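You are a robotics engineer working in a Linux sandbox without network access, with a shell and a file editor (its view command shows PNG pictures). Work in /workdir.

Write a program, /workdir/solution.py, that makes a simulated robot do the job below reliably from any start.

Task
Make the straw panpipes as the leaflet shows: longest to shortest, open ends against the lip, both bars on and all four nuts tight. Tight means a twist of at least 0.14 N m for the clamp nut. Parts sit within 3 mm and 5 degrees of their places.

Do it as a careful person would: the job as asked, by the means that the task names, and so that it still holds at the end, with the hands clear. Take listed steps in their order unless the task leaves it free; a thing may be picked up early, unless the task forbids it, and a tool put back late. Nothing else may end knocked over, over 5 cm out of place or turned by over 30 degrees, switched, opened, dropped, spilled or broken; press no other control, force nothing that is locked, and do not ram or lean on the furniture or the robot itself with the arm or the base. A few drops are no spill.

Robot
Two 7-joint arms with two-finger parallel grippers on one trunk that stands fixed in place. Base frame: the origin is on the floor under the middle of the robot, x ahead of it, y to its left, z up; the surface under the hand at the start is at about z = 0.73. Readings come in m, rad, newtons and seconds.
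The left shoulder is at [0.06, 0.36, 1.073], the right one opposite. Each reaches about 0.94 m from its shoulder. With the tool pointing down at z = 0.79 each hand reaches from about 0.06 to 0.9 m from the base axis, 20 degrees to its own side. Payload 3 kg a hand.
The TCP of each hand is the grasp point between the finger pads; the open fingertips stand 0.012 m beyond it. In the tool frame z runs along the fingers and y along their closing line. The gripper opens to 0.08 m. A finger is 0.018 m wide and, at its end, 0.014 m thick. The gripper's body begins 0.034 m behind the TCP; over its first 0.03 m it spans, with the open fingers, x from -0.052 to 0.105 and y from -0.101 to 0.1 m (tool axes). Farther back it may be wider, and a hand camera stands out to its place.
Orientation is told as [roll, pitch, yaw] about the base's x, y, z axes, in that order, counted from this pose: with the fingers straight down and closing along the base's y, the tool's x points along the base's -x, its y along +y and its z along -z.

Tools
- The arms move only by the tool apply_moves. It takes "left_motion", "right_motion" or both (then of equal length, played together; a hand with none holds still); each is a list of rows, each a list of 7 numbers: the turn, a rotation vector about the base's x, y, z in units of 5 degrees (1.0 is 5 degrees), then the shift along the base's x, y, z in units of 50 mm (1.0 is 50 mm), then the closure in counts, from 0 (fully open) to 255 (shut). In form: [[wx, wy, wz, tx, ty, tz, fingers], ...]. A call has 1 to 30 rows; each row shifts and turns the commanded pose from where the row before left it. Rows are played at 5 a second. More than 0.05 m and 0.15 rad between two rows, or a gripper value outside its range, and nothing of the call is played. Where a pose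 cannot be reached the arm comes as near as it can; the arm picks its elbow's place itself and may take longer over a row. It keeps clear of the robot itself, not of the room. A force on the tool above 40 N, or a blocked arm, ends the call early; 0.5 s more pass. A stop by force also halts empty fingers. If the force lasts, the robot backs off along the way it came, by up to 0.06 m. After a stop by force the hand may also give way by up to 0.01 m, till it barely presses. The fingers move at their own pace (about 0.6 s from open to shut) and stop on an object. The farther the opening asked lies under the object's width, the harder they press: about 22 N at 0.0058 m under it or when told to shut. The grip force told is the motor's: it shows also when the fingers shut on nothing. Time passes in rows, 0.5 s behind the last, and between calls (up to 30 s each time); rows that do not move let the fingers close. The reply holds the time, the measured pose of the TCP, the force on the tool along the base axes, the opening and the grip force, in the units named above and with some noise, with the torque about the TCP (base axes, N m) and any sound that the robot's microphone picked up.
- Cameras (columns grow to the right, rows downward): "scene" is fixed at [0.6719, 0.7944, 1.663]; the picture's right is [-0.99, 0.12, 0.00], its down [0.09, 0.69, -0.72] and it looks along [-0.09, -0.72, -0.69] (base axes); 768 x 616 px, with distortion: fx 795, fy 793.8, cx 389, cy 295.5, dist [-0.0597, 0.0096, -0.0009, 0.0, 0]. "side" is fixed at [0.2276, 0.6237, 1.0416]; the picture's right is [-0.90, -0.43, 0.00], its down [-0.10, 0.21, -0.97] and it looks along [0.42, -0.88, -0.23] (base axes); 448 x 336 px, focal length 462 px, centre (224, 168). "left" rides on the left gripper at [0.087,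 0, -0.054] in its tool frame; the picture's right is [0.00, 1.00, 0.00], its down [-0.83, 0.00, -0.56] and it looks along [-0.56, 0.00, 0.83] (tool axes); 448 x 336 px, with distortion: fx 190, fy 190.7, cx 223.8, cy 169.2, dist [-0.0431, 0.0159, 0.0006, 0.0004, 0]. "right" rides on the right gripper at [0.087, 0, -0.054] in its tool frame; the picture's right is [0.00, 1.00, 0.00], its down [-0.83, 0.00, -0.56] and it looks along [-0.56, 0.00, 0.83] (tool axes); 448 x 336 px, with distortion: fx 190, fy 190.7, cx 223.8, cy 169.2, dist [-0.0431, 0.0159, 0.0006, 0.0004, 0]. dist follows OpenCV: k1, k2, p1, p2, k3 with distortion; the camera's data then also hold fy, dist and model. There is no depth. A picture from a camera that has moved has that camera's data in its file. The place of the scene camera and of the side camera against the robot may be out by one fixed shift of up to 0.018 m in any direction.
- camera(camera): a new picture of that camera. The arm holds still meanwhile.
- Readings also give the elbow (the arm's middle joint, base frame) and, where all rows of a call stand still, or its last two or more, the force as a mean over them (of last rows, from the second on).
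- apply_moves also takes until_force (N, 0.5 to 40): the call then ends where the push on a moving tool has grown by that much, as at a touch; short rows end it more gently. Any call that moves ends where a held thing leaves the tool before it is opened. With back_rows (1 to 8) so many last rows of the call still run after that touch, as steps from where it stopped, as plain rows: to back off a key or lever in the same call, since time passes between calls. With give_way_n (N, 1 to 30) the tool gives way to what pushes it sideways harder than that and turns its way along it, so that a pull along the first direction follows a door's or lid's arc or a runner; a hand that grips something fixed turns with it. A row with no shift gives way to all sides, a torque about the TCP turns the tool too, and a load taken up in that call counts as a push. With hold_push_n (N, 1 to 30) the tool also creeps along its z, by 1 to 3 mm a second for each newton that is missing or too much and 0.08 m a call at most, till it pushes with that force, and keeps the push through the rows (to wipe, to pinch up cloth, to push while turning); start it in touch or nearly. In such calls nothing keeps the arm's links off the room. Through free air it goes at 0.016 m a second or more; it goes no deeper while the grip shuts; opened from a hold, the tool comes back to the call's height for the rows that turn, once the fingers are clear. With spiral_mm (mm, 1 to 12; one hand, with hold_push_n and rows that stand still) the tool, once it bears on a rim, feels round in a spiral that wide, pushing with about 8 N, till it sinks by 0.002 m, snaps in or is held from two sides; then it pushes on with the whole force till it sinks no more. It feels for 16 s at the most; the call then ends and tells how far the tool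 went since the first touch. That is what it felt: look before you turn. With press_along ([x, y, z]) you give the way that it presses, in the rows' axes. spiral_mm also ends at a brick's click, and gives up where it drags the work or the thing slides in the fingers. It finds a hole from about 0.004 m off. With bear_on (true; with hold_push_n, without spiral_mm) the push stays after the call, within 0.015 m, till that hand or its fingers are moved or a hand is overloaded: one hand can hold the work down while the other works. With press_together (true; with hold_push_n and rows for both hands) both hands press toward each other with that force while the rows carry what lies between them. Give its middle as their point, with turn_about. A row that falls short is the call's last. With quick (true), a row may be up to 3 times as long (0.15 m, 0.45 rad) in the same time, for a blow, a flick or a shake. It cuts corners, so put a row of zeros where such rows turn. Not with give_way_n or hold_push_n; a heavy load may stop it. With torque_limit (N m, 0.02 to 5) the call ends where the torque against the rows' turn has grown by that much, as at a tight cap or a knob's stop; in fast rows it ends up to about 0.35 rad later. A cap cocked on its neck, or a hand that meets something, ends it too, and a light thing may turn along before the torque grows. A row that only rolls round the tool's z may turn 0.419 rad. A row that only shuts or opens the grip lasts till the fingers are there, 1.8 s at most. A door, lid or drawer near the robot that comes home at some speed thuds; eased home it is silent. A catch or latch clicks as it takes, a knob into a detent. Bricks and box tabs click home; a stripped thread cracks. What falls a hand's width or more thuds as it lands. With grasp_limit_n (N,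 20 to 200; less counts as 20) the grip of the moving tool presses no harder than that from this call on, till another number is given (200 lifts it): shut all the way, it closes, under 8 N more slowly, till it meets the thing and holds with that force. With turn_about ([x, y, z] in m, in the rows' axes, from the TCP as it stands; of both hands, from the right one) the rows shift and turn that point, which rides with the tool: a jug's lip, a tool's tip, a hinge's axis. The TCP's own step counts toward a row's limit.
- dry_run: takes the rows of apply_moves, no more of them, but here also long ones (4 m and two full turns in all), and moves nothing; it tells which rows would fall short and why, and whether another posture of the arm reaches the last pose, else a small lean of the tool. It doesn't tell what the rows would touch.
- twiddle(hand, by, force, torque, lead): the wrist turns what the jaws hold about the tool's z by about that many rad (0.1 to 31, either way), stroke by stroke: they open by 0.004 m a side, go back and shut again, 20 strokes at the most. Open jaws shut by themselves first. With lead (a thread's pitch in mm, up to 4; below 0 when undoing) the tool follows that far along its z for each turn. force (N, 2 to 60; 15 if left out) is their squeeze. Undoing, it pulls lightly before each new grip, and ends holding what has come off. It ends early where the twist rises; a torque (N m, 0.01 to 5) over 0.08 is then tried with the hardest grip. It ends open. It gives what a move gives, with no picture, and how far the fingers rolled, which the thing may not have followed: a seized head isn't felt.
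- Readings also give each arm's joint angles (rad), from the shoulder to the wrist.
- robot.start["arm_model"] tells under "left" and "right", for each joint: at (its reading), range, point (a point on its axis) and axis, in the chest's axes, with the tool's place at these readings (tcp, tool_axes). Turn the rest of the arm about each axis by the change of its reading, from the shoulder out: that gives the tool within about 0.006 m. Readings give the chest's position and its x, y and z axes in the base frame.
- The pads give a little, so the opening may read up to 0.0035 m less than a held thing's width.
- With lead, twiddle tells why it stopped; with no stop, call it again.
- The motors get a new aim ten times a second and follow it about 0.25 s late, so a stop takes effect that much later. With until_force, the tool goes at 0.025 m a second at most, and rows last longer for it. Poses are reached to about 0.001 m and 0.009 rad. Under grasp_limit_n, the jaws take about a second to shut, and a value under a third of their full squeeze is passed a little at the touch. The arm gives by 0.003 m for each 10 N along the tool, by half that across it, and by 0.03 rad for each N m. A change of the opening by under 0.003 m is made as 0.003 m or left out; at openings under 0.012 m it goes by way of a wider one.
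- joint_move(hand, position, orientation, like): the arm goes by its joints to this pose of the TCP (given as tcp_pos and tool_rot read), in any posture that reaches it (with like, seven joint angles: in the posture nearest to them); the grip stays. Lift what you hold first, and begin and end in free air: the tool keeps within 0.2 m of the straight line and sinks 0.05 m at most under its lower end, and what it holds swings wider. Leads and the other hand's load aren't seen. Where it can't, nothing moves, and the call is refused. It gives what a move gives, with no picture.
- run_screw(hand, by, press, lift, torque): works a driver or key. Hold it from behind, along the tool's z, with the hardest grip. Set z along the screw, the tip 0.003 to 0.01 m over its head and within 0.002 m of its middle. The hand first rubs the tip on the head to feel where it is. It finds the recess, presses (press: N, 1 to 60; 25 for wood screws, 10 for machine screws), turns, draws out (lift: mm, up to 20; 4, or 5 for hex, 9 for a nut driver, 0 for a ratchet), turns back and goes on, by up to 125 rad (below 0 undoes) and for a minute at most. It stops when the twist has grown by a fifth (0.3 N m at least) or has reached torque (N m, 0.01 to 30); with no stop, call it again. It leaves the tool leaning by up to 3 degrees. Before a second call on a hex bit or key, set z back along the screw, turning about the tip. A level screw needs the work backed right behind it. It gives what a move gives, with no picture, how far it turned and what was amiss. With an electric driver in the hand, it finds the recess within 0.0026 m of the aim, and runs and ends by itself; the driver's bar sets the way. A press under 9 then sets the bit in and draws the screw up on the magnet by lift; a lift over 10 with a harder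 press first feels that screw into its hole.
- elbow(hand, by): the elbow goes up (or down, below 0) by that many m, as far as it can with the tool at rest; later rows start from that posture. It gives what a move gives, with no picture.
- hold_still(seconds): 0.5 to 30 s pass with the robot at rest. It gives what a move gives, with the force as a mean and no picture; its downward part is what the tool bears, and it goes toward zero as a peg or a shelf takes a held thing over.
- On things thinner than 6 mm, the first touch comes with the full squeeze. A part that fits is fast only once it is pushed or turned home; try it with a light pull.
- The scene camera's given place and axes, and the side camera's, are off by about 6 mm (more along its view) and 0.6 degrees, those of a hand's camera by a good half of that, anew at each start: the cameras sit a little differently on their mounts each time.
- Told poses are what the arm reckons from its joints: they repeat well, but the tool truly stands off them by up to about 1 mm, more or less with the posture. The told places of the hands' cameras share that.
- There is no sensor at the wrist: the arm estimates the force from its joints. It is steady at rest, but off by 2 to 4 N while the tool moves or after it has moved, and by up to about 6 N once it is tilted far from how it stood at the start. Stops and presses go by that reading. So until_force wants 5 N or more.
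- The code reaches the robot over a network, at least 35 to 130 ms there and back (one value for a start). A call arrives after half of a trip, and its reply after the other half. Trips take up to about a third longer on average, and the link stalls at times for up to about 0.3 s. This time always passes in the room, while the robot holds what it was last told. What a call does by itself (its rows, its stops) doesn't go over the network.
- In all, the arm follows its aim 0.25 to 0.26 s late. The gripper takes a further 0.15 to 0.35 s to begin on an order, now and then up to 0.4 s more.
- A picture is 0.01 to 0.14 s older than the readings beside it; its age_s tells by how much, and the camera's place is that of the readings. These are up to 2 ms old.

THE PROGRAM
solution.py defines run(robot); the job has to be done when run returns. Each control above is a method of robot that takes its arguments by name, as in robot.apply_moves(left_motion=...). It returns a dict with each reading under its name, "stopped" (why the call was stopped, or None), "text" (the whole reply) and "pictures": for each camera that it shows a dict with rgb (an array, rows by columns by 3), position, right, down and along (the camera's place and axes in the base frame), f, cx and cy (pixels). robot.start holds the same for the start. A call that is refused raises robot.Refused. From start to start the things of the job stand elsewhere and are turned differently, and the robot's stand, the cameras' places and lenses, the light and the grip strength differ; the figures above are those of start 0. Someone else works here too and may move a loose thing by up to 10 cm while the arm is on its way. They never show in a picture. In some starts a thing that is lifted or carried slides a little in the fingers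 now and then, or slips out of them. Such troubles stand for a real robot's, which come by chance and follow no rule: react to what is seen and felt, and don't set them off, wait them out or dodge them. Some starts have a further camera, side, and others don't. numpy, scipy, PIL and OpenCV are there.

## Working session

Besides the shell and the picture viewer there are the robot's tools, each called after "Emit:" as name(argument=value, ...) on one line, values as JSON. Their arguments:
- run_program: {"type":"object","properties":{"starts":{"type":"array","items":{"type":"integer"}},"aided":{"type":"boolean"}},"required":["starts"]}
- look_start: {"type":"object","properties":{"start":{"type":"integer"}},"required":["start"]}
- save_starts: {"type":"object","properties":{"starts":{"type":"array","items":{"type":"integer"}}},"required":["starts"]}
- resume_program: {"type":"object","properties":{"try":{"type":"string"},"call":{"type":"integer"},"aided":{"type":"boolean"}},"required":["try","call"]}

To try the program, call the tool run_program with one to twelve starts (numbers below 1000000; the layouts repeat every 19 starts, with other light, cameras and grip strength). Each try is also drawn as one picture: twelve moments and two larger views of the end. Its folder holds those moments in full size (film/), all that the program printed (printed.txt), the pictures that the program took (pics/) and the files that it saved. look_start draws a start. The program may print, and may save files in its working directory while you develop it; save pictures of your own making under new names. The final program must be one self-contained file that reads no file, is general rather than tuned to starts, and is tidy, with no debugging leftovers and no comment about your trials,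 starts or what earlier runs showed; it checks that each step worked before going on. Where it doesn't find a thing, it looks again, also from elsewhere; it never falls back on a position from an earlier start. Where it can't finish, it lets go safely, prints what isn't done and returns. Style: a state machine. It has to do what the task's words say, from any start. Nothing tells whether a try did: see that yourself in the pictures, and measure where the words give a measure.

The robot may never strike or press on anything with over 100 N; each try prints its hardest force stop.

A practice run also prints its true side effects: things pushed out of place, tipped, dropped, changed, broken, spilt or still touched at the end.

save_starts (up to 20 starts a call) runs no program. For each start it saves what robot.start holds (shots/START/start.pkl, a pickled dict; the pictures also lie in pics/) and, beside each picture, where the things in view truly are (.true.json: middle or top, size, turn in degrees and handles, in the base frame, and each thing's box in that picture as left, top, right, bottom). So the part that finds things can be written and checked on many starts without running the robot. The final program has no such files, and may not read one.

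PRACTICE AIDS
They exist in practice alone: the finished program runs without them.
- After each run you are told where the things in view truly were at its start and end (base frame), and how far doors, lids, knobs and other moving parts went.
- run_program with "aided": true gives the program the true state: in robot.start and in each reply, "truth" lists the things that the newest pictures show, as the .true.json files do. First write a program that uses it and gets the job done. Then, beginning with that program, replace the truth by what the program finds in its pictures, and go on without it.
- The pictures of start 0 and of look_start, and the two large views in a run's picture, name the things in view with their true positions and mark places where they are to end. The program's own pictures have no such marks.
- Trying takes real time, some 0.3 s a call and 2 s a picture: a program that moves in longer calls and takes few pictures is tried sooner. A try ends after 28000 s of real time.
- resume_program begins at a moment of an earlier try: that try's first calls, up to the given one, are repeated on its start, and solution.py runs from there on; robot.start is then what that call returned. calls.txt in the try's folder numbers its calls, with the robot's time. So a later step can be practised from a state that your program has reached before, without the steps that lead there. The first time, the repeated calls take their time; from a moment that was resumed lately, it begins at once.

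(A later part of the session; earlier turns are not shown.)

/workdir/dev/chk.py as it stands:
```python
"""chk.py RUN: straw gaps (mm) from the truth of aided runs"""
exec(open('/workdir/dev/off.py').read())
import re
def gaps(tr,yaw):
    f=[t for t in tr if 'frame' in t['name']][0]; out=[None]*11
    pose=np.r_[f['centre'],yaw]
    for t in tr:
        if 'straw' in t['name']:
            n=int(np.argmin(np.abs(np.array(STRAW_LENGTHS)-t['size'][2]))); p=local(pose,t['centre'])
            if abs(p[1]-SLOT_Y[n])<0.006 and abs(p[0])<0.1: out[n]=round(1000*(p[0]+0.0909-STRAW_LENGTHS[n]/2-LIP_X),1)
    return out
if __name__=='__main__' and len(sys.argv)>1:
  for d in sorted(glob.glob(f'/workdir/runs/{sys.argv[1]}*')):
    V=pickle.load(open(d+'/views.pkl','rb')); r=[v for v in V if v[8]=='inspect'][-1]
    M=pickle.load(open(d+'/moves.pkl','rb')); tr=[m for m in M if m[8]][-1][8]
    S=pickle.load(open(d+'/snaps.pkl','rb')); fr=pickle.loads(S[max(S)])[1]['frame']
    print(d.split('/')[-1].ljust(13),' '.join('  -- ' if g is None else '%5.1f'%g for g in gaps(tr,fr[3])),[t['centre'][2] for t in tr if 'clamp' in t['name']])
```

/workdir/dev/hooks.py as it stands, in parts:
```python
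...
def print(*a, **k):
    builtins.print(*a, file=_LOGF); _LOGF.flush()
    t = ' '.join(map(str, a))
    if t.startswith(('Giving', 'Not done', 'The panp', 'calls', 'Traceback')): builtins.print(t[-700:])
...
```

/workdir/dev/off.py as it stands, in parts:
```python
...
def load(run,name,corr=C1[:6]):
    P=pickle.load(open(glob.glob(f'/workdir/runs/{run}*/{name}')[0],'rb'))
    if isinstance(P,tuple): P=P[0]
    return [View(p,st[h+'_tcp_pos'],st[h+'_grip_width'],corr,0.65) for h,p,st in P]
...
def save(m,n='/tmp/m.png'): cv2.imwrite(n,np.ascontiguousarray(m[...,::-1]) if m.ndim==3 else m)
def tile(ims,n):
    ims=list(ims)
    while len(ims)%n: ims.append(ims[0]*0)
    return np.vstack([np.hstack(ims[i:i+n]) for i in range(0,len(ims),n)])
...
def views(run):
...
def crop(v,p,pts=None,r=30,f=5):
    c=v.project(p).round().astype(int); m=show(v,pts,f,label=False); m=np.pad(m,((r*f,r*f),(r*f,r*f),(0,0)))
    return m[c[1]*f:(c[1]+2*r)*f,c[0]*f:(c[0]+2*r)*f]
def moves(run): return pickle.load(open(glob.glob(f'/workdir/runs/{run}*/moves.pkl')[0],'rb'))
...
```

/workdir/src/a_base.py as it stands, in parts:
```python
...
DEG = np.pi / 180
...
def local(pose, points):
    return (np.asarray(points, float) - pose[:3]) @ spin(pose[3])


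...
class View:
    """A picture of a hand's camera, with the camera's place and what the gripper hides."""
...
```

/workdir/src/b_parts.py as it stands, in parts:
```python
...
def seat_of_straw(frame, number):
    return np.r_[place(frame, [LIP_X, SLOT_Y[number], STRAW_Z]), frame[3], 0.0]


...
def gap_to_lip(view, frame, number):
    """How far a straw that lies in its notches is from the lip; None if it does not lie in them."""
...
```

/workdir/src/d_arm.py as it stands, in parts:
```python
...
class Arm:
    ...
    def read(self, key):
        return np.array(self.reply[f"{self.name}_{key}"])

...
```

```bash
cd /workdir; cat > dev/gt.py <<'E'
import sys
runs=sys.argv[1:]; sys.argv=sys.argv[:1]
exec(open('/workdir/dev/chk.py').read())
for run in runs:
    print('==',run)
    V=pickle.load(open(glob.glob(f'/workdir/runs/{run}*/views.pkl')[0],'rb')); last=None
    for i,v in enumerate(V):
        if v[8] not in('inspect',) or not v[10]: continue
        try: g=gaps(v[10],V[min(i+1,len(V)-1)][7][3])
        except Exception as e: continue
        a=np.array([99 if x is None else x for x in g])
        if last is None or (np.abs(a-last)[a<50]>1.3).any() and ((a[a<50]>1.5).any() or (last[last<50]>1.5).any()):
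            print(v[0],V[i-1][8][:9].ljust(9),str(v[9]).ljust(5),' '.join('  -- ' if x is None else '%5.1f'%x for x in g))
        last=a
E
python3 dev/gt.py 034_start14 034_start17 034_start6 034_start9 027_start23
```

```text
== 034_start14
21 find_fram None    --    --    --    --    --    --    --    --    --    --    -- 
94 lay_straw 2      -0.7  -0.8   1.7   --    --    --    --    --    --    --    -- 
100 inspect   2      -0.8  -0.8  -0.3   --    --    --    --    --    --    --    -- 
202 lay_straw 7      -0.6  -0.7  -0.2  -0.3  -0.3  -0.4  -0.5   3.0   --    --    -- 
225 lay_straw 8      -0.8  -0.8  -0.3  -0.3  -0.4  -0.4  -0.4   3.0   4.0   --    -- 
258 lay_straw 9      -0.8  -0.8  -0.3  -0.4  -0.4  -0.4  -0.4   3.1   2.0   0.0   -- 
281 lay_straw 10     -0.8  -0.8  -0.3  -0.4  -0.4  -0.4  -0.4   3.1   2.0   0.0   3.5
494 tighten_n 0       1.6   0.7   0.3   0.4   0.5   0.6   0.7   2.3   2.4   0.5   1.1
990 tighten_n 3       6.6   4.7   4.3   2.4   1.5   0.6  -0.3   0.3  -0.6   2.5  -3.9
998 inspect   3       1.6   0.7   1.3   1.4   1.5   0.6   0.7   3.3   2.4   7.5   2.1
== 034_start17
21 find_fram None    --    --    --    --    --    --    --    --    --    --    -- 
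645 tighten_n 1       1.8   0.1   0.8   1.1   0.3  -0.4  -0.1  -0.4  -0.1   0.1  -0.1
793 tighten_n 2       2.3   1.1   1.3   2.1   0.8   0.6   1.3   1.6   1.3   1.1   0.4
966 tighten_n 3      11.0   7.1   6.6   5.6   2.6   0.6  -1.4  -2.9  -3.9  -6.9  -9.3
974 inspect   3       4.0   2.1   2.6   3.6   1.6   1.6   0.6   1.1   1.1  -0.9  -1.3
== 034_start6
21 find_fram None    --    --    --    --    --    --    --    --    --    --    -- 
114 lay_straw 3      -0.2  -0.1  -0.6   2.5   --    --    --    --    --    --    -- 
134 lay_straw 4      -0.2  -1.2  -0.6   2.5  -0.5   --    --    --    --    --    -- 
154 lay_straw 5      -1.2  -1.2  -0.6   2.5  -0.5   3.6   --    --    --    --    -- 
193 lay_straw 6      -1.2  -1.1  -0.6   2.5  -0.5   1.6  -0.3   --    --    --    -- 
214 lay_straw 7      -1.1  -1.0  -0.5   2.5  -0.4   1.6  -0.4  -0.8   --    --    -- 
237 lay_straw 8      -0.3  -0.2   0.3   3.4  -0.5   1.6  -0.3   0.3   0.4   --    -- 
258 lay_straw 9      -0.4  -0.3  -0.7   2.4  -0.5   1.6  -0.3  -0.7  -0.6  -0.5   -- 
281 lay_straw 10     -0.4  -0.3  -0.7   2.4  -0.5   1.6  -0.3  -0.7  -0.6  -0.5   0.1
488 tighten_n 0       8.3   6.3   4.7   5.7   2.6   1.6  -0.4  -2.0  -4.0  -5.1  -5.6
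496 inspect   0       1.4   1.5   1.2   3.3   0.5   1.6  -0.2  -0.6  -0.5  -0.3  -0.7
685 tighten_n 1       8.3   6.3   4.7   5.7   1.6   1.6  -1.4  -2.0  -4.0  -5.1  -6.6
693 inspect   1       1.7   1.0   0.8   3.0   0.3   1.6   0.9   0.7  -0.1   0.2   0.0
987 tighten_n 3       6.3   5.3   4.7   5.7   1.6   2.6  -0.4  -1.0  -2.0  -3.1  -4.6
995 inspect   3       2.3   2.3   1.7   3.7   0.6   2.6   0.6   1.0   1.0  -0.1   0.4
== 034_start9
21 find_fram None    --    --    --    --    --    --    --    --    --    --    -- 
115 lay_straw 3      -0.6  -0.6  -0.2   4.7   --    --    --    --    --    --    -- 
141 lay_straw 4      -0.5  -0.6  -0.2   3.8  -0.3   --    --    --    --    --    -- 
161 lay_straw 5      -0.5  -0.6  -0.2   2.8  -0.3   5.6   --    --    --    --    -- 
193 lay_straw 6      -0.5  -0.6  -0.2   2.8  -0.3   3.6  -0.5   --    --    --    -- 
220 lay_straw 7      -0.7  -0.7  -0.3   2.7  -0.4   2.6  -0.4  -1.0   --    --    -- 
249 lay_straw 8      -0.7  -0.7  -0.3   2.7  -0.4   2.6  -0.4  -1.0  -1.0   --    -- 
270 lay_straw 9      -0.7  -0.7  -0.3   2.7  -0.4   2.6  -0.4  -1.0  -1.0   3.9   -- 
311 lay_straw 10      0.2   0.2  -0.4   3.6  -0.4   2.6  -0.4   0.1   0.1   2.0  -0.5
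1426 tighten_n 3       3.0   2.4   2.3   4.8   1.2   2.6   0.0  -1.0  -1.6  -0.2  -2.3
== 027_start23
21 find_fram None    --    --    --    --    --    --    --    --    --    --    -- 
816 tighten_n 2       8.4   6.3   4.8   3.7   1.7  -0.4  -1.5  -3.0  -5.1  -6.1  -7.7
824 inspect   2       1.1   2.5   2.4   1.8   3.2   1.6   2.0   2.9   2.3   2.7   3.6
992 tighten_n 3       2.5   3.6   3.2   3.4   3.5   1.6   1.7   2.3   1.5   0.6   1.2
```

```bash
cd /workdir; cat > dev/gt.py <<'E'
import sys
runs=sys.argv[1:]; sys.argv=sys.argv[:1]
exec(open('/workdir/dev/chk.py').read())
for run in runs:
    print('==',run); d=glob.glob(f'/workdir/runs/{run}*')[0]
    V=pickle.load(open(d+'/views.pkl','rb')); S=pickle.load(open(d+'/snaps.pkl','rb')); K=sorted(S)
    names=[pickle.loads(S[k])[0] for k in K]
    for i,k in enumerate(K):
        if i<2 or names[i-1]!='inspect': continue
        j=pickle.loads(S[k])[1]
        if j['straws_laid']<11: continue
        v=[v for v in V if v[0]<=k][-1]
        print(k,'after',names[i-2][:9].ljust(9),'yaw %5.1f'%(j['frame'][3]/DEG),' '.join('  -- ' if x is None else '%5.1f'%x for x in gaps(v[10],j['frame'][3])),[ (local(j['frame'],t['centre'])[0]*1000).round(1) for t in v[10] if 'bar' in t['name']])
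E
python3 dev/gt.py 034_start14 034_start17 034_start6 027_start23; python3 - <<'E'
exec(open('/workdir/dev/off.py').read())
for r in ['034_start14','034_start9','034_start6','034_start1']:
    print(r)
    M=moves(r); 
    for i,m in enumerate(M[:-1]):
        if m[1]=='seat_straw' and M[i+1][1]!='seat_straw':
            c,st,n,p,o,q,stp,rows,tr=m; print('  ',c,n[0],p.round(4)[:4],'err',((q['tcp_pos']-p[:3])*1000).round(1),'F',np.round(np.array(q['contact_force'])-M[i-1][5]['contact_force'],1),'way %.1f'%(rows[3]*50))
E
```

```text
== 034_start14
299 after seat_stra yaw   0.0  -0.8  -0.8  -0.4  -0.4  -0.4  -0.4  -0.4   3.1   2.1  -1.0   1.5 [np.float64(-68.3), np.float64(-24.3)]
319 after lay_bar   yaw   0.1  -0.7  -0.7  -0.3  -0.3  -0.4  -0.4  -0.4   3.0   2.0  -0.1   1.4 [np.float64(29.9), np.float64(-24.1)]
334 after recover   yaw   0.1  -0.6  -0.7  -0.2  -0.3  -0.3  -0.4  -0.5   3.0   1.9  -0.1   1.3 [np.float64(29.6), np.float64(-24.3)]
356 after lay_bar   yaw   0.1  -0.7  -0.7  -0.3  -0.3  -0.3  -0.4  -0.4   3.0   2.0  -0.1   1.4 [np.float64(29.8), np.float64(124.8)]
494 after tighten_n yaw  -0.2   1.6   0.7   0.3   0.4   0.5   0.6   0.7   2.3   2.4   0.5   1.1 [np.float64(30.6), np.float64(124.6)]
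636 after tighten_n yaw  -0.6   0.9   0.2  -0.1   0.1   0.4   0.6  -0.2   2.6   1.8   0.0   1.8 [np.float64(29.9), np.float64(123.9)]
834 after tighten_n yaw  -2.5   0.9   0.9   0.5   0.5   0.5   0.6   0.6   3.1   2.2   0.2   1.7 [np.float64(30.3), np.float64(124.4)]
990 after tighten_n yaw  -3.0   1.0   0.2   0.9   0.1   0.4   0.6   0.8   2.5   2.8   7.0   1.7 [np.float64(30.3), np.float64(124.4)]
998 after square_fr yaw  -0.3   1.4   0.5   1.2   1.3   1.5   0.6   0.7   3.4   2.5   7.7   2.3 [np.float64(30.3), np.float64(124.3)]
== 034_start17
263 after seat_stra yaw   0.2  -0.4  -0.5  -1.1  -0.2  -0.3  -0.4  -0.5  -1.1  -1.2  -0.3  -0.9 [np.float64(-67.7), np.float64(-23.7)]
287 after lay_bar   yaw   0.3  -0.3  -0.4  -0.0  -0.2  -0.3  -0.4  -0.5  -1.1  -0.3  -0.4  -1.0 [np.float64(30.3), np.float64(-23.7)]
311 after lay_bar   yaw   0.3  -0.3  -0.4  -1.0  -0.1  -0.3  -0.4  -0.5  -1.2  -0.3  -0.4  -1.0 [np.float64(30.4), np.float64(125.4)]
465 after tighten_n yaw   0.1   0.3   0.3  -0.3  -0.3  -0.4  -0.4  -0.4  -1.0  -1.0  -1.1  -0.6 [np.float64(30.1), np.float64(124.1)]
645 after tighten_n yaw  -0.6   1.8   0.1   0.8   1.1   0.3  -0.4  -0.1  -0.4  -0.1   0.1  -0.1 [np.float64(30.2), np.float64(124.2)]
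793 after tighten_n yaw  -1.8   2.3   1.1   1.3   2.1   0.8   0.6   1.3   1.6   1.3   1.1   0.4 [np.float64(30.8), np.float64(123.9)]
966 after tighten_n yaw  -4.5   1.8  -0.4   1.0   1.9   0.7   0.6   0.4   0.8   1.6   0.5  -0.1 [np.float64(30.0), np.float64(124.2)]
974 after square_fr yaw  -0.9   2.1   0.6   1.4   2.8   1.2   1.6   1.0   1.9   2.3   0.6   0.6 [np.float64(30.5), np.float64(123.6)]
== 034_start6
281 after seat_stra yaw  -0.2  -0.4  -0.3  -0.7   2.4  -0.5   1.6  -0.3  -0.7  -0.6  -0.5   0.1 [np.float64(-68.0), np.float64(-25.0)]
303 after lay_bar   yaw  -0.2  -0.3  -0.2  -0.7   2.4  -0.5   1.6  -0.3  -0.7  -0.6  -0.5   0.0 [np.float64(28.5), np.float64(-24.5)]
323 after lay_bar   yaw  -0.2  -0.2  -0.2  -0.6   2.5  -0.5   1.6  -0.3  -0.8  -0.7  -0.6  -0.1 [np.float64(28.2), np.float64(123.2)]
488 after tighten_n yaw  -2.8   2.3   1.4   1.1   3.3   1.4   1.6   0.7   0.4  -0.5  -0.3   0.4 [np.float64(30.0), np.float64(123.2)]
496 after square_fr yaw  -0.3   1.4   1.5   1.2   3.3   0.5   1.6  -0.2  -0.6  -0.5  -0.3  -0.7 [np.float64(30.7), np.float64(123.7)]
619 after tighten_n yaw  -1.0   1.1   0.5   0.4   2.8   0.2   1.6   0.0  -0.1   0.3  -0.3  -0.4 [np.float64(29.2), np.float64(123.2)]
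685 after tighten_n yaw  -3.3   1.3   0.7   0.5   2.9   0.2   1.6  -0.1   0.8   0.2   0.5   0.4 [np.float64(30.2), np.float64(123.3)]
693 after square_fr yaw  -0.7   1.7   1.0   0.8   3.0   0.3   1.6   0.9   0.7  -0.1   0.2   0.0 [np.float64(29.5), np.float64(123.5)]
827 after tighten_n yaw  -1.7   1.6   1.3   0.5   3.2  -0.1   1.6   0.3   0.5   0.2   0.9   0.2 [np.float64(29.7), np.float64(123.7)]
987 after tighten_n yaw  -2.5   0.9   0.9   1.5   3.5   0.5   2.6   0.7   1.2   1.3   1.3   0.9 [np.float64(29.5), np.float64(123.6)]
995 after square_fr yaw  -0.4   1.3   1.4   1.1   3.3   0.4   2.6   0.8   1.4   1.6   0.8   1.4 [np.float64(29.9), np.float64(123.9)]
== 027_start23
262 after seat_stra yaw   0.6  -0.7  -0.9  -0.7  -0.9  -1.2  -0.4  -0.6  -0.4  -0.6  -0.9  -0.6 [np.float64(-69.1), np.float64(-25.1)]
286 after lay_bar   yaw   0.6  -0.6  -0.9  -0.6  -0.9  -1.1  -0.4  -0.7  -0.4  -0.7  -0.9  -0.7 [np.float64(28.9), np.float64(-25.1)]
323 after lay_bar   yaw   0.5   0.2  -0.0   0.3   0.0  -0.2  -0.4   0.4  -0.3  -0.6  -0.8  -0.5 [np.float64(29.6), np.float64(124.6)]
497 after tighten_n yaw   0.5   1.1   0.9   1.2   0.0   0.8   0.6   0.4  -0.3  -0.5   0.3   0.6 [np.float64(29.7), np.float64(123.7)]
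666 after tighten_n yaw   0.1   0.4   0.3  -0.2  -0.3  -0.3  -0.4  -0.5  -0.0  -0.1  -0.1   0.3 [np.float64(29.8), np.float64(123.8)]
816 after tighten_n yaw  -3.7   0.4  -0.1  -0.1   0.5  -0.0  -0.4   0.1   0.1  -0.3   0.2   0.2 [np.float64(29.4), np.float64(123.6)]
824 after square_fr yaw  -0.9   1.1   2.5   2.4   1.8   3.2   1.6   2.0   2.9   2.3   2.7   3.6 [np.float64(29.4), np.float64(123.4)]
992 after tighten_n yaw  -1.2   0.6   2.1   2.1   2.6   3.1   1.6   2.1   3.1   2.6   2.1   3.1 [np.float64(29.5), np.float64(123.5)]
034_start14
   47 r [ 0.6418 -0.1683  0.7637  0.    ] err [1.3 0.4 1.8] F [ 3.1 -0.6  4.8] way -8.8
   71 r [ 0.6418 -0.1924  0.7637  0.    ] err [1.1 0.9 2.1] F [ 2.1 -0.9  3.9] way -8.8
   91 r [ 0.6414 -0.2162  0.7637  0.    ] err [0.7 0.6 2. ] F [ 1.1 -0.6  6.1] way -9.1
   97 r [ 0.6456 -0.2165  0.7632  0.    ] err [2.9 0.4 2.5] F [ 1.5 -1.2  4.6] way -4.8
   117 r [ 0.6412 -0.2404  0.7637  0.    ] err [1.  0.4 2.2] F [ 1.8 -0.5  1.5] way -9.3
   137 r [ 0.6413 -0.2646  0.7637  0.    ] err [ 0.6 -0.7  2.1] F [0.7 1.1 2.3] way -9.3
   157 r [ 0.6409 -0.2884  0.7637  0.    ] err [0.8 0.3 2.3] F [ 2.  -0.5  5.1] way -9.5
   178 r [ 0.6406 -0.3123  0.7637  0.    ] err [2.2 0.1 1.9] F [ 1.3 -0.4  5.2] way -9.1
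   199 r [ 0.6405 -0.3363  0.7637  0.    ] err [ 1.3 -0.3  2.1] F [1.9 1.6 4.6] way -8.9
   222 r [ 0.6406 -0.3605  0.7637  0.    ] err [1.  0.2 2. ] F [2.2 2.2 3.9] way -8.9
   228 r [ 0.6429 -0.3605  0.7632  0.    ] err [1.8 0.1 2.5] F [2.2 0.3 5. ] way -6.6
   234 r [ 0.6438 -0.3605  0.7627  0.    ] err [1.5 0.2 2.8] F [ 3.  -0.2  6.4] way -6.1
   255 r [ 0.6405 -0.3846  0.7637  0.    ] err [1.5 0.4 2. ] F [ 2.3 -0.6  4.9] way -9.1
   278 r [ 0.6405 -0.4084  0.7637  0.    ] err [1.4 0.2 2.1] F [ 3.7 -0.6  5.6] way -9.2
   284 r [ 0.6431 -0.4082  0.7632  0.    ] err [2.6 0.  2.5] F [ 1.6 -0.1  4.5] way -6.5
   290 r [ 0.6442 -0.4083  0.7627  0.    ] err [2.1 0.3 3. ] F [ 1.6 -1.6  5.9] way -6.5
   296 r [ 0.6438 -0.4082  0.7622  0.    ] err [2.9 0.3 3.5] F [2.2 2.  7.1] way -5.3
034_start9
   47 r [ 0.6424 -0.0991  0.7639  0.    ] err [ 1. -0.  2.] F [ 2.9 -0.2  2. ] way -9.2
   71 r [ 0.642  -0.123   0.7639  0.    ] err [1.1 0.4 1.8] F [ 1.9 -1.2  2.8] way -8.9
   92 r [ 0.642  -0.1472  0.7639  0.    ] err [ 1.2 -0.1  2.1] F [ 2.9 -0.5  3. ] way -9.0
   112 r [ 0.642  -0.1712  0.7639  0.    ] err [1.7 0.2 1.8] F [1.  0.9 3.4] way -9.1
   118 r [ 0.6441 -0.1716  0.7634  0.    ] err [1.6 0.3 2.3] F [2.9 0.2 5.2] way -7.1
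   138 r [ 0.6418 -0.1952  0.7639  0.    ] err [1.2 1.1 2.1] F [2.2 0.7 3.8] way -9.0
   158 r [ 0.6421 -0.2193  0.7639  0.    ] err [0.5 0.4 2. ] F [2.  0.  4.6] way -9.5
   164 r [ 0.6431 -0.2198  0.7634  0.    ] err [2.  0.3 2.3] F [2.8 0.8 4.6] way -8.1
   170 r [ 0.6445 -0.2195  0.7629  0.    ] err [2.4 0.6 2.9] F [ 2.9 -1.   4.8] way -6.7
   190 r [ 0.6418 -0.2433  0.7639  0.    ] err [ 1.5 -0.1  2. ] F [ 2.5 -0.2  2.9] way -8.7
   196 r [ 0.6448 -0.2196  0.7624  0.    ] err [2.7 0.4 3.4] F [ 2.5 -0.4  4.6] way -6.1
   217 r [ 0.6416 -0.2674  0.7639  0.    ] err [1.3 0.6 1.9] F [2.4 0.9 4.3] way -9.1
   223 r [ 0.6448 -0.2195  0.7624  0.    ] err [ 3.2 -0.2  3.3] F [ 2.2 -0.8  5.8] way -5.7
   246 r [ 0.6415 -0.2915  0.7639  0.    ] err [ 1.  -0.4  1.9] F [0.9 0.6 2.8] way -9.1
   267 r [ 0.6415 -0.3155  0.7639  0.    ] err [ 1.4 -0.4  2.1] F [2.1 0.  2.6] way -9.1
   273 r [ 0.6445 -0.2196  0.7624  0.    ] err [2.9 0.7 3.2] F [4.1 0.7 7.8] way -5.9
   279 r [ 0.6436 -0.3157  0.7634  0.    ] err [ 1.4 -0.1  2.4] F [2.2 0.9 4.6] way -7.0
   285 r [ 0.6445 -0.3155  0.7629  0.    ] err [1.8 0.  2.7] F [2.8 1.  4.7] way -6.3
   308 r [ 0.6412 -0.3394  0.7639  0.    ] err [1.5 0.1 1.8] F [1.6 0.2 4.5] way -9.1
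034_start6
   47 r [ 0.6431 -0.0983  0.7638  0.    ] err [ 1.1 -0.1  2.3] F [0.9 0.4 7.3] way -9.0
   71 r [ 0.6434 -0.1219  0.7638  0.    ] err [ 1.  -0.4  2.4] F [3.6 0.6 5.6] way -9.0
   91 r [ 0.6424 -0.1454  0.7638  0.    ] err [ 0.6 -0.7  2.3] F [1.2 0.5 2.1] way -8.9
   111 r [ 0.6429 -0.1702  0.7638  0.    ] err [0.7 0.8 2.4] F [ 1.5 -0.2  5.2] way -9.2
   131 r [ 0.6429 -0.194   0.7638  0.    ] err [0.7 0.2 2.4] F [2.7 0.2 2.6] way -9.4
   151 r [ 0.6421 -0.2189  0.7638  0.    ] err [1.1 0.2 2.1] F [2.1 0.2 5.3] way -9.1
   157 r [ 0.6456 -0.2187  0.7633  0.    ] err [2.6 0.5 2.7] F [ 2.6 -1.3  3.4] way -6.5
   163 r [ 0.6462 -0.2191  0.7628  0.    ] err [2.4 0.7 3.2] F [ 2.7 -0.7  4.8] way -5.8
   169 r [ 0.6465 -0.2188  0.7623  0.    ] err [2.8 0.4 3.6] F [ 2.4 -1.8  6.5] way -5.5
   190 r [ 0.6425 -0.2417  0.7638  0.    ] err [1.2 0.3 2.4] F [ 2.  -1.9  3.7] way -8.9
   211 r [ 0.6428 -0.2664  0.7638  0.    ] err [ 1.2 -0.2  2.4] F [3.4 1.2 5.1] way -9.1
   234 r [ 0.6426 -0.29    0.7638  0.    ] err [1.1 0.1 2.4] F [ 2.2 -0.3  4.2] way -9.3
   255 r [ 0.6421 -0.3141  0.7638  0.    ] err [ 1.1 -0.1  2.3] F [2.8 4.  5.1] way -9.1
   278 r [ 0.6423 -0.338   0.7638  0.    ] err [ 1.5 -0.8  2.4] F [ 2.8 -0.8  2.6] way -9.0
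034_start1
   47 r [ 0.6414 -0.1493  0.7639  0.    ] err [1.3 0.8 1.7] F [ 2.6 -0.4  4.1] way -9.2
   71 r [ 0.641  -0.1732  0.7639  0.    ] err [1.7 0.7 1.6] F [ 3.  -0.5  5. ] way -8.7
   91 r [ 0.641  -0.1969  0.7639  0.    ] err [ 0.7 -0.   1.8] F [3.2 1.3 4.2] way -9.5
   111 r [ 0.6407 -0.2215  0.7639  0.    ] err [0.7 0.2 1.8] F [2.  1.2 4.7] way -9.4
   131 r [ 0.6407 -0.2452  0.7639  0.    ] err [1.1 0.2 1.8] F [1.9 0.2 4.4] way -8.8
   151 r [ 0.6407 -0.2693  0.7639  0.    ] err [ 0.2 -0.   1.7] F [0.7 0.  4.3] way -8.8
   172 r [ 0.6406 -0.2932  0.7639  0.    ] err [ 1.1 -0.5  1.8] F [ 2.9 -0.2  4. ] way -8.8
   193 r [ 0.641  -0.3173  0.7639  0.    ] err [0.9 0.7 1.7] F [ 2.7 -0.8  4.9] way -9.0
   216 r [ 0.6405 -0.3409  0.7639  0.    ] err [0.6 0.7 1.7] F [1.6 0.2 4. ] way -9.1
   237 r [ 0.6401 -0.3654  0.7639  0.    ] err [1.3 0.6 1.8] F [2.4 0.2 3.5] way -9.0
   260 r [ 0.6402 -0.3889  0.7639  0.    ] err [1.1 0.6 1.7] F [1.2 1.8 2.8] way -8.9
   266 r [ 0.6434 -0.269   0.7634  0.    ] err [1.6 0.1 2.2] F [2.4 0.1 3.9] way -4.9
```

```bash
cd /workdir; python3 - <<'E'
import sys; sys.argv=['x']
exec(open('/workdir/dev/chk.py').read())
M=moves('034_start14'); last=None
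for c,st,n,p,o,r,stp,rows,tr in M:
    if tr and c>830:
        S={round(t['size'][2],3):t['centre'] for t in tr if 'straw' in t['name']}
        if all(k in S for k in (0.087,0.097,0.082)):
            d=S[0.087][0]-(S[0.097][0]+S[0.082][0])/2
            if last is None or abs(d-last)>0.0016: print(c,st,p.round(3),round(d*1000,1),S[0.087]); last=d
E
grep -n "^\[\|nut" runs/034_start14/log.txt | tail -22 | cut -c1-140
cat > /tmp/g.py <<'E'
import sys; sys.argv=['x']
exec(open('/workdir/dev/chk.py').read())
import pickle
out=[]
for run in sorted(glob.glob('/workdir/runs/034_*')):
    run=run.split('/')[-1]+'/'; run=run[:-1]
    d='/workdir/runs/'+run
    R=pickle.load(open(d+'/views.pkl','rb')); S=pickle.load(open(d+'/snaps.pkl','rb')); K=sorted(S)
    F=sorted((f for f in glob.glob(d+'/pics/*.png') if '/000_' not in f),key=lambda f:int(f.split('/')[-1].split('_')[0]))
    names=[pickle.loads(S[k])[0] for k in K]
    for i,k in enumerate(K):
        if i<2 or names[i-1]!='inspect' or names[i-2]!='seat_straw': continue
        j=pickle.loads(S[k])[1]; q=[a for a,v in enumerate(R) if v[0]<=k][-1]; r=R[q]
        p=dict(r[2]); p['rgb']=cv2.imread(F[len(F)-len(R)+q])[...,::-1]; v=View(p,*r[3:7])
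        g=gaps(r[10],j['frame'][3]); n=r[9]
        for m in range(11):
            if g[m] is not None and (m==n or g[m]>1.2): out.append((run,k,m,g[m],gap_to_lip(v,j['frame'],m),r,F[len(F)-len(R)+q],j['frame']))
pickle.dump(out,open('/tmp/gaps.pkl','wb'))
for m in range(11):
    e=[(o[3],None if o[4] is None else o[4]*1000) for o in out if o[2]==m]
    print(m,'seated: meas',np.round([b for a,b in e if a<1.2 and b is not None],1),'\n   open',[(float(a),None if b is None else round(float(b),1)) for a,b in e if a>=1.2])
E
python3 /tmp/g.py
```

```text
831 tighten_nut [ 0.663 -0.436  0.778  0.     0.256] -3.0 [0.65, -0.383, 0.748]
856 start_nut [ 0.622 -0.434  0.792  0.    -0.131] 4.0 [0.658, -0.384, 0.748]
128:     664 measure_nut [382.5, 0.2, 738.5, -43.7, 32.7]
129:[670 t=949] start_nut 2 right 
130:     672 measure_held_nut [0.1, 0.0, 0.0]
131:[677 t=960] run_nut_down 2 right 
132:     682 nut on stud, off [-0.1, 0.5, -0.9] [-2.3, 2.7] turned 0.0
133:     719 nut on stud, off [-0.3, 0.7, -6.5] [-1.2, 5.0] turned 35.5
134:[720 t=1042] tighten_nut 2 right 
135:The rear right nut is tight: 0.36 N m.
136:[831 t=1113] inspect 2 right 
137:[834 t=1116] fetch_nut 3 right [595.7, -284.7, 736.0, -43.2]
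138:     843 measure_nut [790.9, -571.3, 744.4, 8.1, 30.4]
139:[849 t=1140] start_nut 3 right 
140:     851 measure_held_nut [1.2, 0.0, 0.2]
141:[864 t=1164] run_nut_down 3 right 
142:     869 nut on stud, off [0.1, -1.6, -0.6] [1.6, 3.1] turned 0.0
143:     906 nut on stud, off [0.0, -1.2, -6.2] [2.9, -4.9] turned 35.5
144:[907 t=1242] tighten_nut 3 right 
145:The front right nut is tight: 0.40 N m.
146:[987 t=1292] inspect 3 right 
147:[990 t=1295] square_frame 3 right [597.8, -284.7, 736.0, -51.6]
148:[995 t=1306] inspect 3 right 
149:[998 t=1311] finish 3 right [591.7, -287.9, 736.0, -6.0]
0 seated: meas [-0.3 -0.5 -0.5 -0.3 -0.3 -0.2 -0.2 -0.2 -0.3 -0.5 -0.3 -0.5] 
   open []
1 seated: meas [-0.2 -0.5 -0.5 -0.5 -0.5 -0.2 -0.3 -0.3 -0.2 -0.2 -0.3 -0.5] 
   open []
2 seated: meas [-0.5 -0.5 -0.5 -0.5 -0.7 -0.5 -0.5 -1.  -0.5 -0.8 -0.2 -0.5] 
   open [(1.7, 1.8)]
3 seated: meas [-0.3  0.2 -0.  -0.3 -0.3  0.   0.  -0.3  0.  -0. ] 
   open [(2.5, 0.2), (2.5, 0.2), (2.5, 0.2), (2.5, 0.5), (2.5, 0.2), (2.5, -0.0), (2.5, 0.5), (2.5, 0.5), (3.4, 0.2), (2.4, 0.5), (2.4, 0.2), (4.7, 3.8), (3.8, 0.8), (3.8, 0.5), (2.8, 0.5), (2.8, 0.3), (2.8, 0.5), (2.8, 0.3), (2.8, 0.3), (2.7, 0.0), (2.7, 0.5), (2.7, 0.3), (2.7, 0.5), (3.7, 0.8), (3.7, 0.5), (3.7, 0.5), (3.6, 0.5)]
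4 seated: meas [-0.2 -0.5 -0.5 -0.2 -0.5 -0.   0.3  0.  -0.  -0.   0.  -0.2] 
   open []
5 seated: meas [-0.5 -0.5 -0.8 -0.5 -0.5 -0.3 -0.5 -0.5 -0.3 -0.2] 
   open [(1.6, 1.3), (1.6, 1.3), (1.6, 1.5), (3.6, 3.5), (2.6, 2.7), (1.6, 2.5), (1.6, 2.0), (1.6, 2.2), (1.6, 1.7), (1.6, 1.7), (1.6, 2.0), (1.6, -0.0), (5.6, 5.0), (4.6, 3.5), (3.6, 0.2), (3.6, 3.0), (2.6, -0.0), (2.6, 2.5), (2.6, 2.5), (2.6, 0.2), (2.6, 2.7), (2.6, 2.0), (2.6, 2.0), (2.6, 2.2), (2.6, 2.0)]
6 seated: meas [-0.5 -0.5 -0.8 -0.5  0.5 -0.5 -0.3 -0.3 -0.3 -1.  -0.5 -0.7] 
   open []
7 seated: meas [-0.2 -0.2 -0.5 -0.2 -0.3 -0.3 -0.2 -0.2 -0.3 -0.  -0.2] 
   open [(3.0, 0.0), (3.0, 0.0), (3.0, 0.3), (3.1, 0.3), (3.1, 0.3), (3.1, 0.0), (3.0, 0.0), (3.1, 0.2), (3.1, 0.2)]
8 seated: meas [-0.2 -0.5 -0.8 -0.5 -0.3 -0.5 -0.2 -0.3 -0.5 -0.3 -0.5] 
   open [(4.0, 3.7), (3.0, 2.7), (2.0, -0.0), (2.0, -0.0), (2.0, 1.7), (2.0, -0.0), (2.1, -0.0), (2.1, -0.0)]
9 seated: meas [-0.5 -0.5 -0.8 -0.7  0.5 -0.5 -0.7 -0.2 -0.5 -0.7 -0.5] 
   open [(3.9, 3.7), (5.0, 3.7), (4.0, 3.0), (3.0, 2.0), (2.0, 2.0)]
10 seated: meas [-0.2 -0.2 -0.3 -0.5 -0.2 -0.3 -0.2 -0.2 -0.2 -0.3 -0.5] 
   open [(3.5, 3.5), (2.5, 2.5), (2.6, 2.5), (1.5, 2.0)]
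```

```bash
cd /workdir; python3 - <<'E'
import sys; sys.argv=['x']
exec(open('/workdir/dev/chk.py').read())
M=moves('034_start14'); last=None
for c,st,n,p,o,r,stp,rows,tr in M:
    if 831<=c<=866:
        S={round(t['size'][2],3):t['centre'] for t in tr or [] if 'straw' in t['name']}
        print(c,st,p.round(3),np.round(r['contact_force'],0),[S.get(k) for k in (0.097,0.087,0.082)])
out=pickle.load(open('/tmp/gaps.pkl','rb')); ims=[]; seen=set()
for run,k,m,g,me,r,f,fr in out:
    if (run,m,round(g/1.5)) in seen or not (g>1.5 or (run=='034_start14' and m in(0,3,5,8))): continue
    seen.add((run,m,round(g/1.5)))
    p=dict(r[2]); p['rgb']=cv2.imread(f)[...,::-1]; v=View(p,*r[3:7])
    im=crop(v,seat_of_straw(fr,m)[:3],r=14,f=8).copy(); cv2.putText(im,f'{m} t{g} m{me*1000:.1f}',(3,15),0,0.55,(255,255,0),1); ims.append(im)
save(tile(ims,5))
E
```

```text
831 tighten_nut [ 0.663 -0.436  0.778  0.     0.256] [-1.  0. -0.] [[0.658, -0.359, 0.748], [0.65, -0.383, 0.748], [0.648, -0.407, 0.748]]
832 inspect [ 0.663 -0.436  0.82   0.     0.256] [ 0.  0. -2.] [[0.658, -0.359, 0.748], [0.65, -0.383, 0.748], [0.648, -0.407, 0.748]]
833 inspect [ 0.704 -0.29   0.881  0.175 -0.034] [ 2.  1. -2.] [[0.658, -0.359, 0.748], [0.65, -0.383, 0.748], [0.648, -0.407, 0.748]]
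835 fetch_nut [ 0.717 -0.571  0.96   0.175 -0.149] [ 1.  2. -1.] [[0.658, -0.359, 0.748], [0.65, -0.383, 0.748], [0.648, -0.407, 0.748]]
837 fetch_nut [ 0.798 -0.568  0.82   0.     0.33 ] [0. 0. 0.] [[0.658, -0.359, 0.748], [0.65, -0.383, 0.748], [0.648, -0.407, 0.748]]
838 fetch_nut [ 0.798 -0.568  0.805  0.     0.33 ] [ 0.  0. -2.] [[0.658, -0.359, 0.748], [0.65, -0.383, 0.748], [0.648, -0.407, 0.748]]
840 fetch_nut [ 0.798 -0.569  0.82   0.     0.326] [ 1.  2. -2.] [[0.658, -0.359, 0.748], [0.65, -0.383, 0.748], [0.648, -0.407, 0.748]]
841 fetch_nut [ 0.796 -0.578  0.82   0.    -0.892] [-1.  0. -1.] [[0.658, -0.359, 0.748], [0.65, -0.383, 0.748], [0.648, -0.407, 0.748]]
842 fetch_nut [ 0.796 -0.578  0.805  0.    -0.892] [ 0. -0. -0.] [[0.658, -0.359, 0.748], [0.65, -0.383, 0.748], [0.648, -0.407, 0.748]]
844 fetch_nut [ 0.796 -0.577  0.82   0.    -0.89 ] [ 0.  0. -1.] [[0.658, -0.359, 0.748], [0.65, -0.383, 0.748], [0.648, -0.407, 0.748]]
845 fetch_nut [ 0.791 -0.571  0.82   0.    -0.004] [ 0.  0. -1.] [[0.658, -0.359, 0.748], [0.65, -0.383, 0.748], [0.648, -0.407, 0.748]]
846 fetch_nut [ 0.791 -0.571  0.764  0.    -0.004] [ 0.  0. -1.] [[0.658, -0.359, 0.748], [0.65, -0.383, 0.748], [0.648, -0.407, 0.748]]
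847 fetch_nut [ 0.791 -0.571  0.749  0.    -0.004] [ 1. -0.  0.] [[0.658, -0.359, 0.748], [0.65, -0.383, 0.748], [0.648, -0.407, 0.748]]
848 fetch_nut [ 0.791 -0.571  0.749  0.    -0.005] [ 1. -0.  0.] [[0.658, -0.359, 0.748], [0.65, -0.383, 0.748], [0.648, -0.407, 0.748]]
849 fetch_nut [ 0.791 -0.571  0.82   0.    -0.005] [ 1.  2. -2.] [[0.658, -0.359, 0.748], [0.65, -0.383, 0.748], [0.648, -0.407, 0.748]]
850 start_nut [ 0.706 -0.289  0.881  0.175 -0.043] [ 1.  0. -1.] [[0.658, -0.359, 0.748], [0.65, -0.383, 0.748], [0.648, -0.407, 0.748]]
852 start_nut [ 0.621 -0.434  0.82   0.    -0.131] [-1. -0. -1.] [[0.658, -0.359, 0.748], [0.65, -0.383, 0.748], [0.648, -0.407, 0.748]]
853 start_nut [ 0.621 -0.434  0.792  0.    -0.131] [-1. -1.  0.] [[0.658, -0.359, 0.748], [0.65, -0.383, 0.748], [0.648, -0.407, 0.748]]
854 start_nut [ 0.621 -0.434  0.792  0.    -0.131] [-1. -0.  0.] [[0.658, -0.359, 0.748], [0.65, -0.383, 0.748], [0.648, -0.407, 0.748]]
855 start_nut [ 0.621 -0.434  0.783  0.    -0.131] [-2. -1.  2.] [[0.659, -0.359, 0.748], [0.651, -0.383, 0.748], [0.649, -0.407, 0.748]]
856 start_nut [ 0.622 -0.434  0.792  0.    -0.131] [ 0. -1. -1.] [[0.659, -0.36, 0.748], [0.658, -0.384, 0.748], [0.649, -0.408, 0.748]]
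857 start_nut [ 0.622 -0.434  0.783  0.    -0.131] [-2.  1. 10.] [[0.659, -0.36, 0.748], [0.658, -0.384, 0.748], [0.649, -0.408, 0.748]]
858 start_nut [ 0.619 -0.434  0.792  0.    -0.131] [ 0. -0. -2.] [[0.659, -0.36, 0.748], [0.658, -0.384, 0.748], [0.649, -0.408, 0.748]]
859 start_nut [ 0.619 -0.434  0.783  0.    -0.131] [-4.  1. 10.] [[0.659, -0.36, 0.748], [0.659, -0.384, 0.748], [0.649, -0.408, 0.748]]
860 start_nut [ 0.621 -0.432  0.792  0.    -0.131] [-1.  0. -2.] [[0.659, -0.36, 0.748], [0.658, -0.384, 0.748], [0.649, -0.408, 0.748]]
861 start_nut [ 0.621 -0.432  0.783  0.    -0.131] [-2.  0. 10.] [[0.659, -0.36, 0.748], [0.658, -0.384, 0.748], [0.649, -0.408, 0.748]]
862 start_nut [ 0.62  -0.435  0.792  0.    -0.131] [ 0.  1. -2.] [[0.659, -0.36, 0.748], [0.659, -0.384, 0.748], [0.649, -0.408, 0.748]]
863 start_nut [ 0.62  -0.435  0.783  0.    -0.131] [ 1.  2. -2.] [[0.659, -0.36, 0.748], [0.658, -0.384, 0.748], [0.649, -0.408, 0.748]]
864 start_nut [ 0.62  -0.435  0.783  0.    -0.131] [ 1.  2. -3.] [[0.659, -0.36, 0.748], [0.658, -0.384, 0.748], [0.649, -0.408, 0.748]]
865 run_nut_down [ 0.619 -0.434  0.781  0.    -0.131] [ 0.  1. -3.] [[0.659, -0.36, 0.748], [0.658, -0.384, 0.748], [0.649, -0.408, 0.748]]
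866 run_nut_down [ 0.618 -0.434  0.781  0.    -0.742] [-0. -0.  0.] [[0.659, -0.36, 0.748], [0.658, -0.384, 0.748], [0.649, -0.408, 0.748]]
```

View /tmp/m.png

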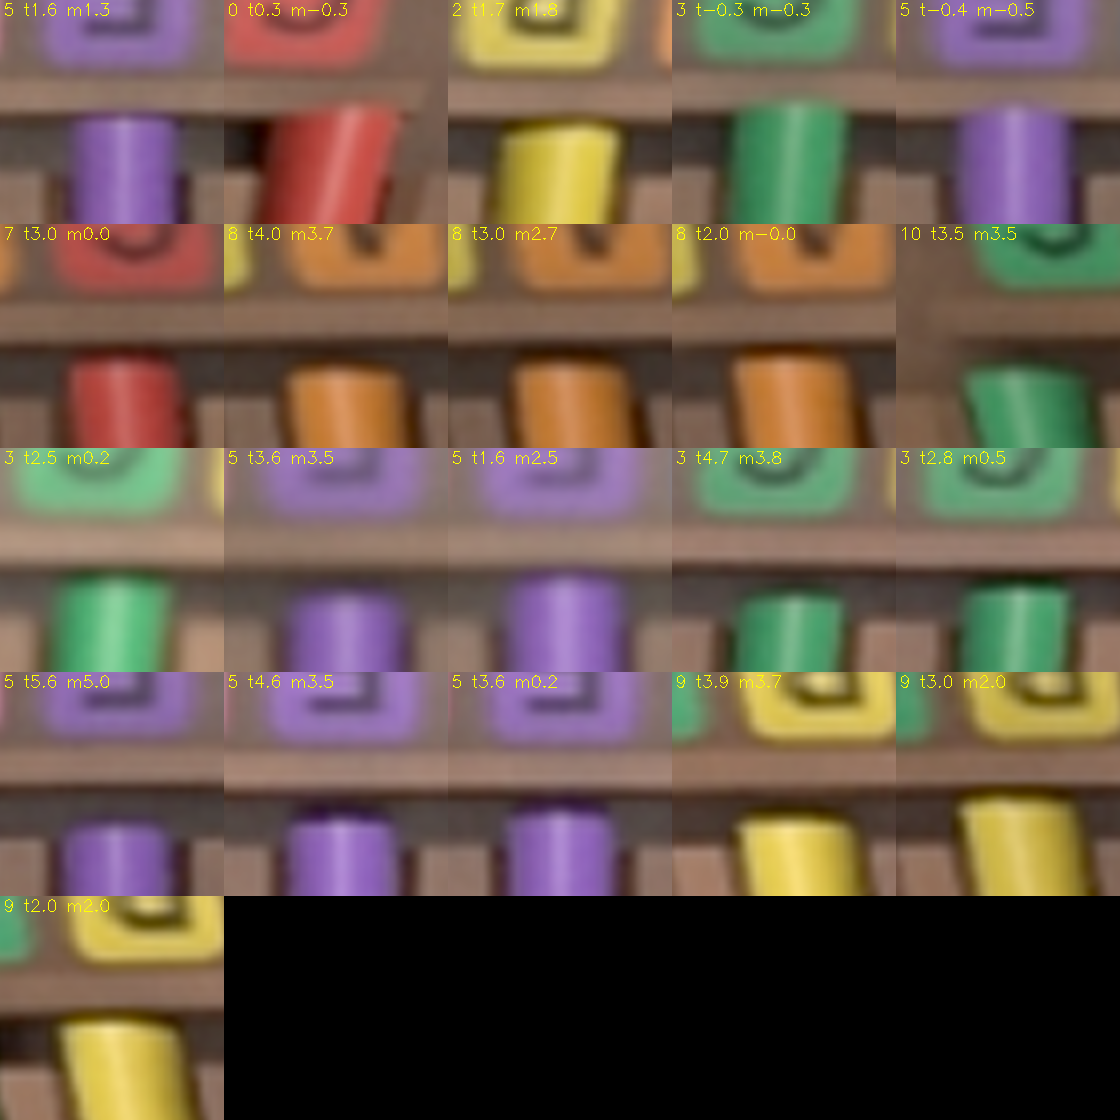

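```bash
cd /workdir; python3 - <<'E'
exec(open('/workdir/dev/off.py').read())
for c,st,n,p,o,r,stp,rows,tr in moves('034_start13'):
    if 376<=c<=386: print(c,st,n[0],p.round(3),'err',((r['tcp_pos']-p[:3])*1000).round(1),np.round(r['tool_rot'],2),np.round(r['joint angles'],2))
s=pickle.load(open('shots/0/start.pkl','rb')); print(s['arm_model']['right']['range'])
for run,a,b in (('034_start9',330,1000),):
    for c,st,n,p,o,r,stp,rows,tr in moves(run):
        if a<=c<=b and st=='tighten_nut' and abs(rows[5])>0.01 and rows[5]<0: print(c,p.round(3),r['grip_width'],[ (t['centre'],t['yaw']) for t in tr if 'nut' in t['name']][:1])
E
sed -n '/fetch_nut 0/,/fetch_nut 1/p' runs/034_start9/log.txt | cut -c1-120; sed -n '/fetch_bar white/,/fetch_nut 0/p' runs/034_start13/log.txt | cut -c1-150
```

```text
377 lay_bar r [ 0.688 -0.403  0.769  0.001  1.239] err [-0.1 -0.2  0.2] [-0.    0.    1.24] [ 2.37 -0.93 -2.39  1.81 -0.9   0.78 -0.77]
378 inspect r [ 0.688 -0.403  0.82   0.001  1.239] err [-0.2 -0.2  0.1] [-0.    0.    1.24] [ 2.31 -0.85 -2.3   1.85 -0.85  0.85 -0.8 ]
379 inspect r [ 0.703 -0.32   0.881  0.175 -0.006] err [-0.   1.2  0.1] [-0.    0.17 -0.01] [ 2.53 -0.81 -2.31  1.64 -0.61  1.16  0.42]
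381 fetch_nut r [ 0.72  -0.043  0.96   0.175  0.216] err [ -2.3 -33.9 -10.4] [-0.    0.18  0.19] [ 2.86 -1.36 -1.63  1.12 -1.25  1.75  0.66]
382 fetch_nut r [ 0.72  -0.043  0.96   0.175  0.216] err [ -2.2 -33.9  -9.1] [-0.    0.17  0.19] [ 2.86 -1.36 -1.63  1.12 -1.25  1.75  0.66]
383 fetch_nut r [ 0.72  -0.043  0.96   0.175  0.216] err [ -1.9 -33.6  -9.3] [0.   0.17 0.19] [ 2.86 -1.36 -1.63  1.13 -1.25  1.74  0.66]
384 inspect r [ 0.702 -0.32   0.881  0.175 -0.006] err [ 0.5 -0.9  0.1] [-0.    0.17 -0.01] [ 2.25 -1.42 -1.64  1.58 -1.32  1.63  0.68]
386 fetch_nut r [ 0.72  -0.043  0.96   0.175  0.216] err [ -2.8 -33.6 -10.1] [-0.    0.18  0.18] [ 2.86 -1.39 -1.59  1.13 -1.29  1.77  0.68]
[[-2.86234, 2.86234], [-1.72788, 1.72788], [-2.86234, 2.86234], [0.10472, 3.03687], [-2.86234, 2.86234], [-0.57596, 3.12414], [-3.64774, 2.07694]]
445 [ 0.765 -0.071  0.781  0.     1.139] 0.0279 [([0.765, -0.07, 0.771], -112.0)]
447 [ 0.765 -0.071  0.778  0.     1.14 ] 0.0213 [([0.764, -0.07, 0.771], -112.0)]
480 [ 0.765 -0.071  0.778  0.     1.14 ] 0.0211 [([0.765, -0.07, 0.771], 160.0)]
525 [ 0.765 -0.071  0.778  0.     1.14 ] 0.0206 [([0.765, -0.07, 0.771], 97.0)]
580 [ 0.765 -0.071  0.778  0.     1.14 ] 0.0202 [([0.765, -0.07, 0.771], 94.0)]
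627 [ 0.765 -0.07   0.778  0.     1.14 ] 0.0201 [([0.765, -0.07, 0.771], 92.0)]
686 [ 0.765 -0.071  0.778  0.     1.143] 0.0199 [([0.765, -0.07, 0.771], 90.0)]
745 [ 0.765 -0.071  0.778  0.     1.143] 0.0199 [([0.764, -0.07, 0.771], 87.0)]
800 [ 0.765 -0.071  0.779  0.     1.138] 0.0199 [([0.765, -0.071, 0.771], 85.0)]
882 [ 0.764 -0.071  0.778  0.     1.142] 0.0202 [([0.763, -0.07, 0.771], 83.0)]
981 [ 0.619 -0.069  0.781  0.     0.095] 0.0281 [([0.763, -0.071, 0.771], 83.0)]
983 [ 0.619 -0.069  0.778  0.     0.094] 0.0206 [([0.763, -0.071, 0.771], 83.0)]
[355 t=555] fetch_nut 0 right [591.6, -219.6, 736.2, 1.5]
     372 calibrate ([1.5, -1.1, 3.9, 0.2, 9.3, -1.9] [591.2, -219.0, 736.0, 1.5] 129.9)
     376 measure_nut [785.6, 41.3, 744.9, 16.0, 40.5]
[381 t=598] start_nut 0 left 
     383 measure_held_nut [0.3, 0.0, 0.0]
[388 t=608] run_nut_down 0 left 
     398 nut on stud, off [0.7, 0.5, -0.9] [-1.5, -3.0] turned 0.0
     435 nut on stud, off [0.4, 0.5, -6.5] [-24.6, -9.9] turned 35.5
[436 t=696] tighten_nut 0 right 
tighten_nut: the nut does not come tight
[854 t=918] recover 0 right 
[855 t=920] inspect 0 right 
[857 t=921] run_nut_down 0 right 
     865 nut on stud, off [0.9, 0.6, -6.8] [-11.8, -3.6] turned 35.5
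     870 nut on stud, off [0.8, 0.7, -6.7] [-14.5, 2.1] turned 35.5
[871 t=935] tighten_nut 0 right 
The rear left nut is tight: 0.42 N m.
[890 t=949] inspect 0 right 
[893 t=953] fetch_nut 1 right [587.9, -216.9, 736.0, -11.7]
[263 t=427] fetch_bar white right [592.3, -319.6, 736.3, -5.6]
     269 measure_bar [525.0, -466.1, 751.8, 1567.2, 4.8]
[274 t=447] lay_bar white right 
     276 measure_held_bar [633.3, -467.2, 816.7, 1573.1, -12.0]
     279 measure_held_bar [620.6, -467.9, 765.4, 1563.2, 7.2]
[280 t=456] inspect white right 
[283 t=460] fetch_bar black right [592.2, -319.8, 736.3, -5.2]
     289 measure_bar [568.6, -474.9, 752.6, 1563.5, -5.5]
[294 t=479] lay_bar black right 
     296 measure_held_bar [679.0, -467.7, 815.4, 1255.7, 2.3]
   STOP 302 stopped in row 7 (right hand): the force on the tool changed by as much as was asked; the commanded pose now l
     303 measure_held_bar [666.2, -466.8, 763.3, 1233.6, 69.6]
     306 measure_held_bar [678.4, -468.1, 816.4, 1242.3, 3.3]
     309 measure_held_bar [666.9, -466.9, 761.6, 1250.0, 85.4]
     312 measure_held_bar [678.0, -467.6, 814.8, 1245.3, -21.7]
   STOP 314 stopped in row 7 (right hand): the force on the tool changed by as much as was asked; the commanded pose now l
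     315 measure_held_bar [665.6, -466.5, 761.9, 1234.4, 82.4]
     318 measure_held_bar [678.7, -467.9, 818.7, 1242.1, -30.6]
     325 measure_held_bar [666.5, -467.2, 761.1, 1255.2, 103.1]
     328 measure_held_bar [678.6, -466.6, 817.9, 1243.7, -48.4]
     335 measure_held_bar [666.1, -466.9, 761.1, 1230.7, 85.4]
[335 t=532] set_bar_aside black right 
[339 t=542] inspect black right 
[342 t=546] fetch_bar black right [592.4, -318.6, 736.3, -6.1]
     348 measure_bar [394.4, -439.3, 738.9, 1567.5, 0.6]
fetch_bar: the fingers closed to 0 mm
[353 t=566] recover black right 
[354 t=568] inspect black right 
[356 t=571] fetch_bar black right [592.2, -318.8, 736.3, -6.2]
     362 measure_bar [439.4, -438.0, 738.0, 1529.7, 0.9]
[367 t=592] lay_bar black right 
     369 measure_held_bar [678.0, -466.8, 815.6, 1239.7, 0.6]
     376 measure_held_bar [665.7, -467.5, 765.3, 1237.1, 2.9]
[377 t=605] inspect black right 
[380 t=609] fetch_nut 0 right [592.1, -319.1, 736.3, -5.8]
```

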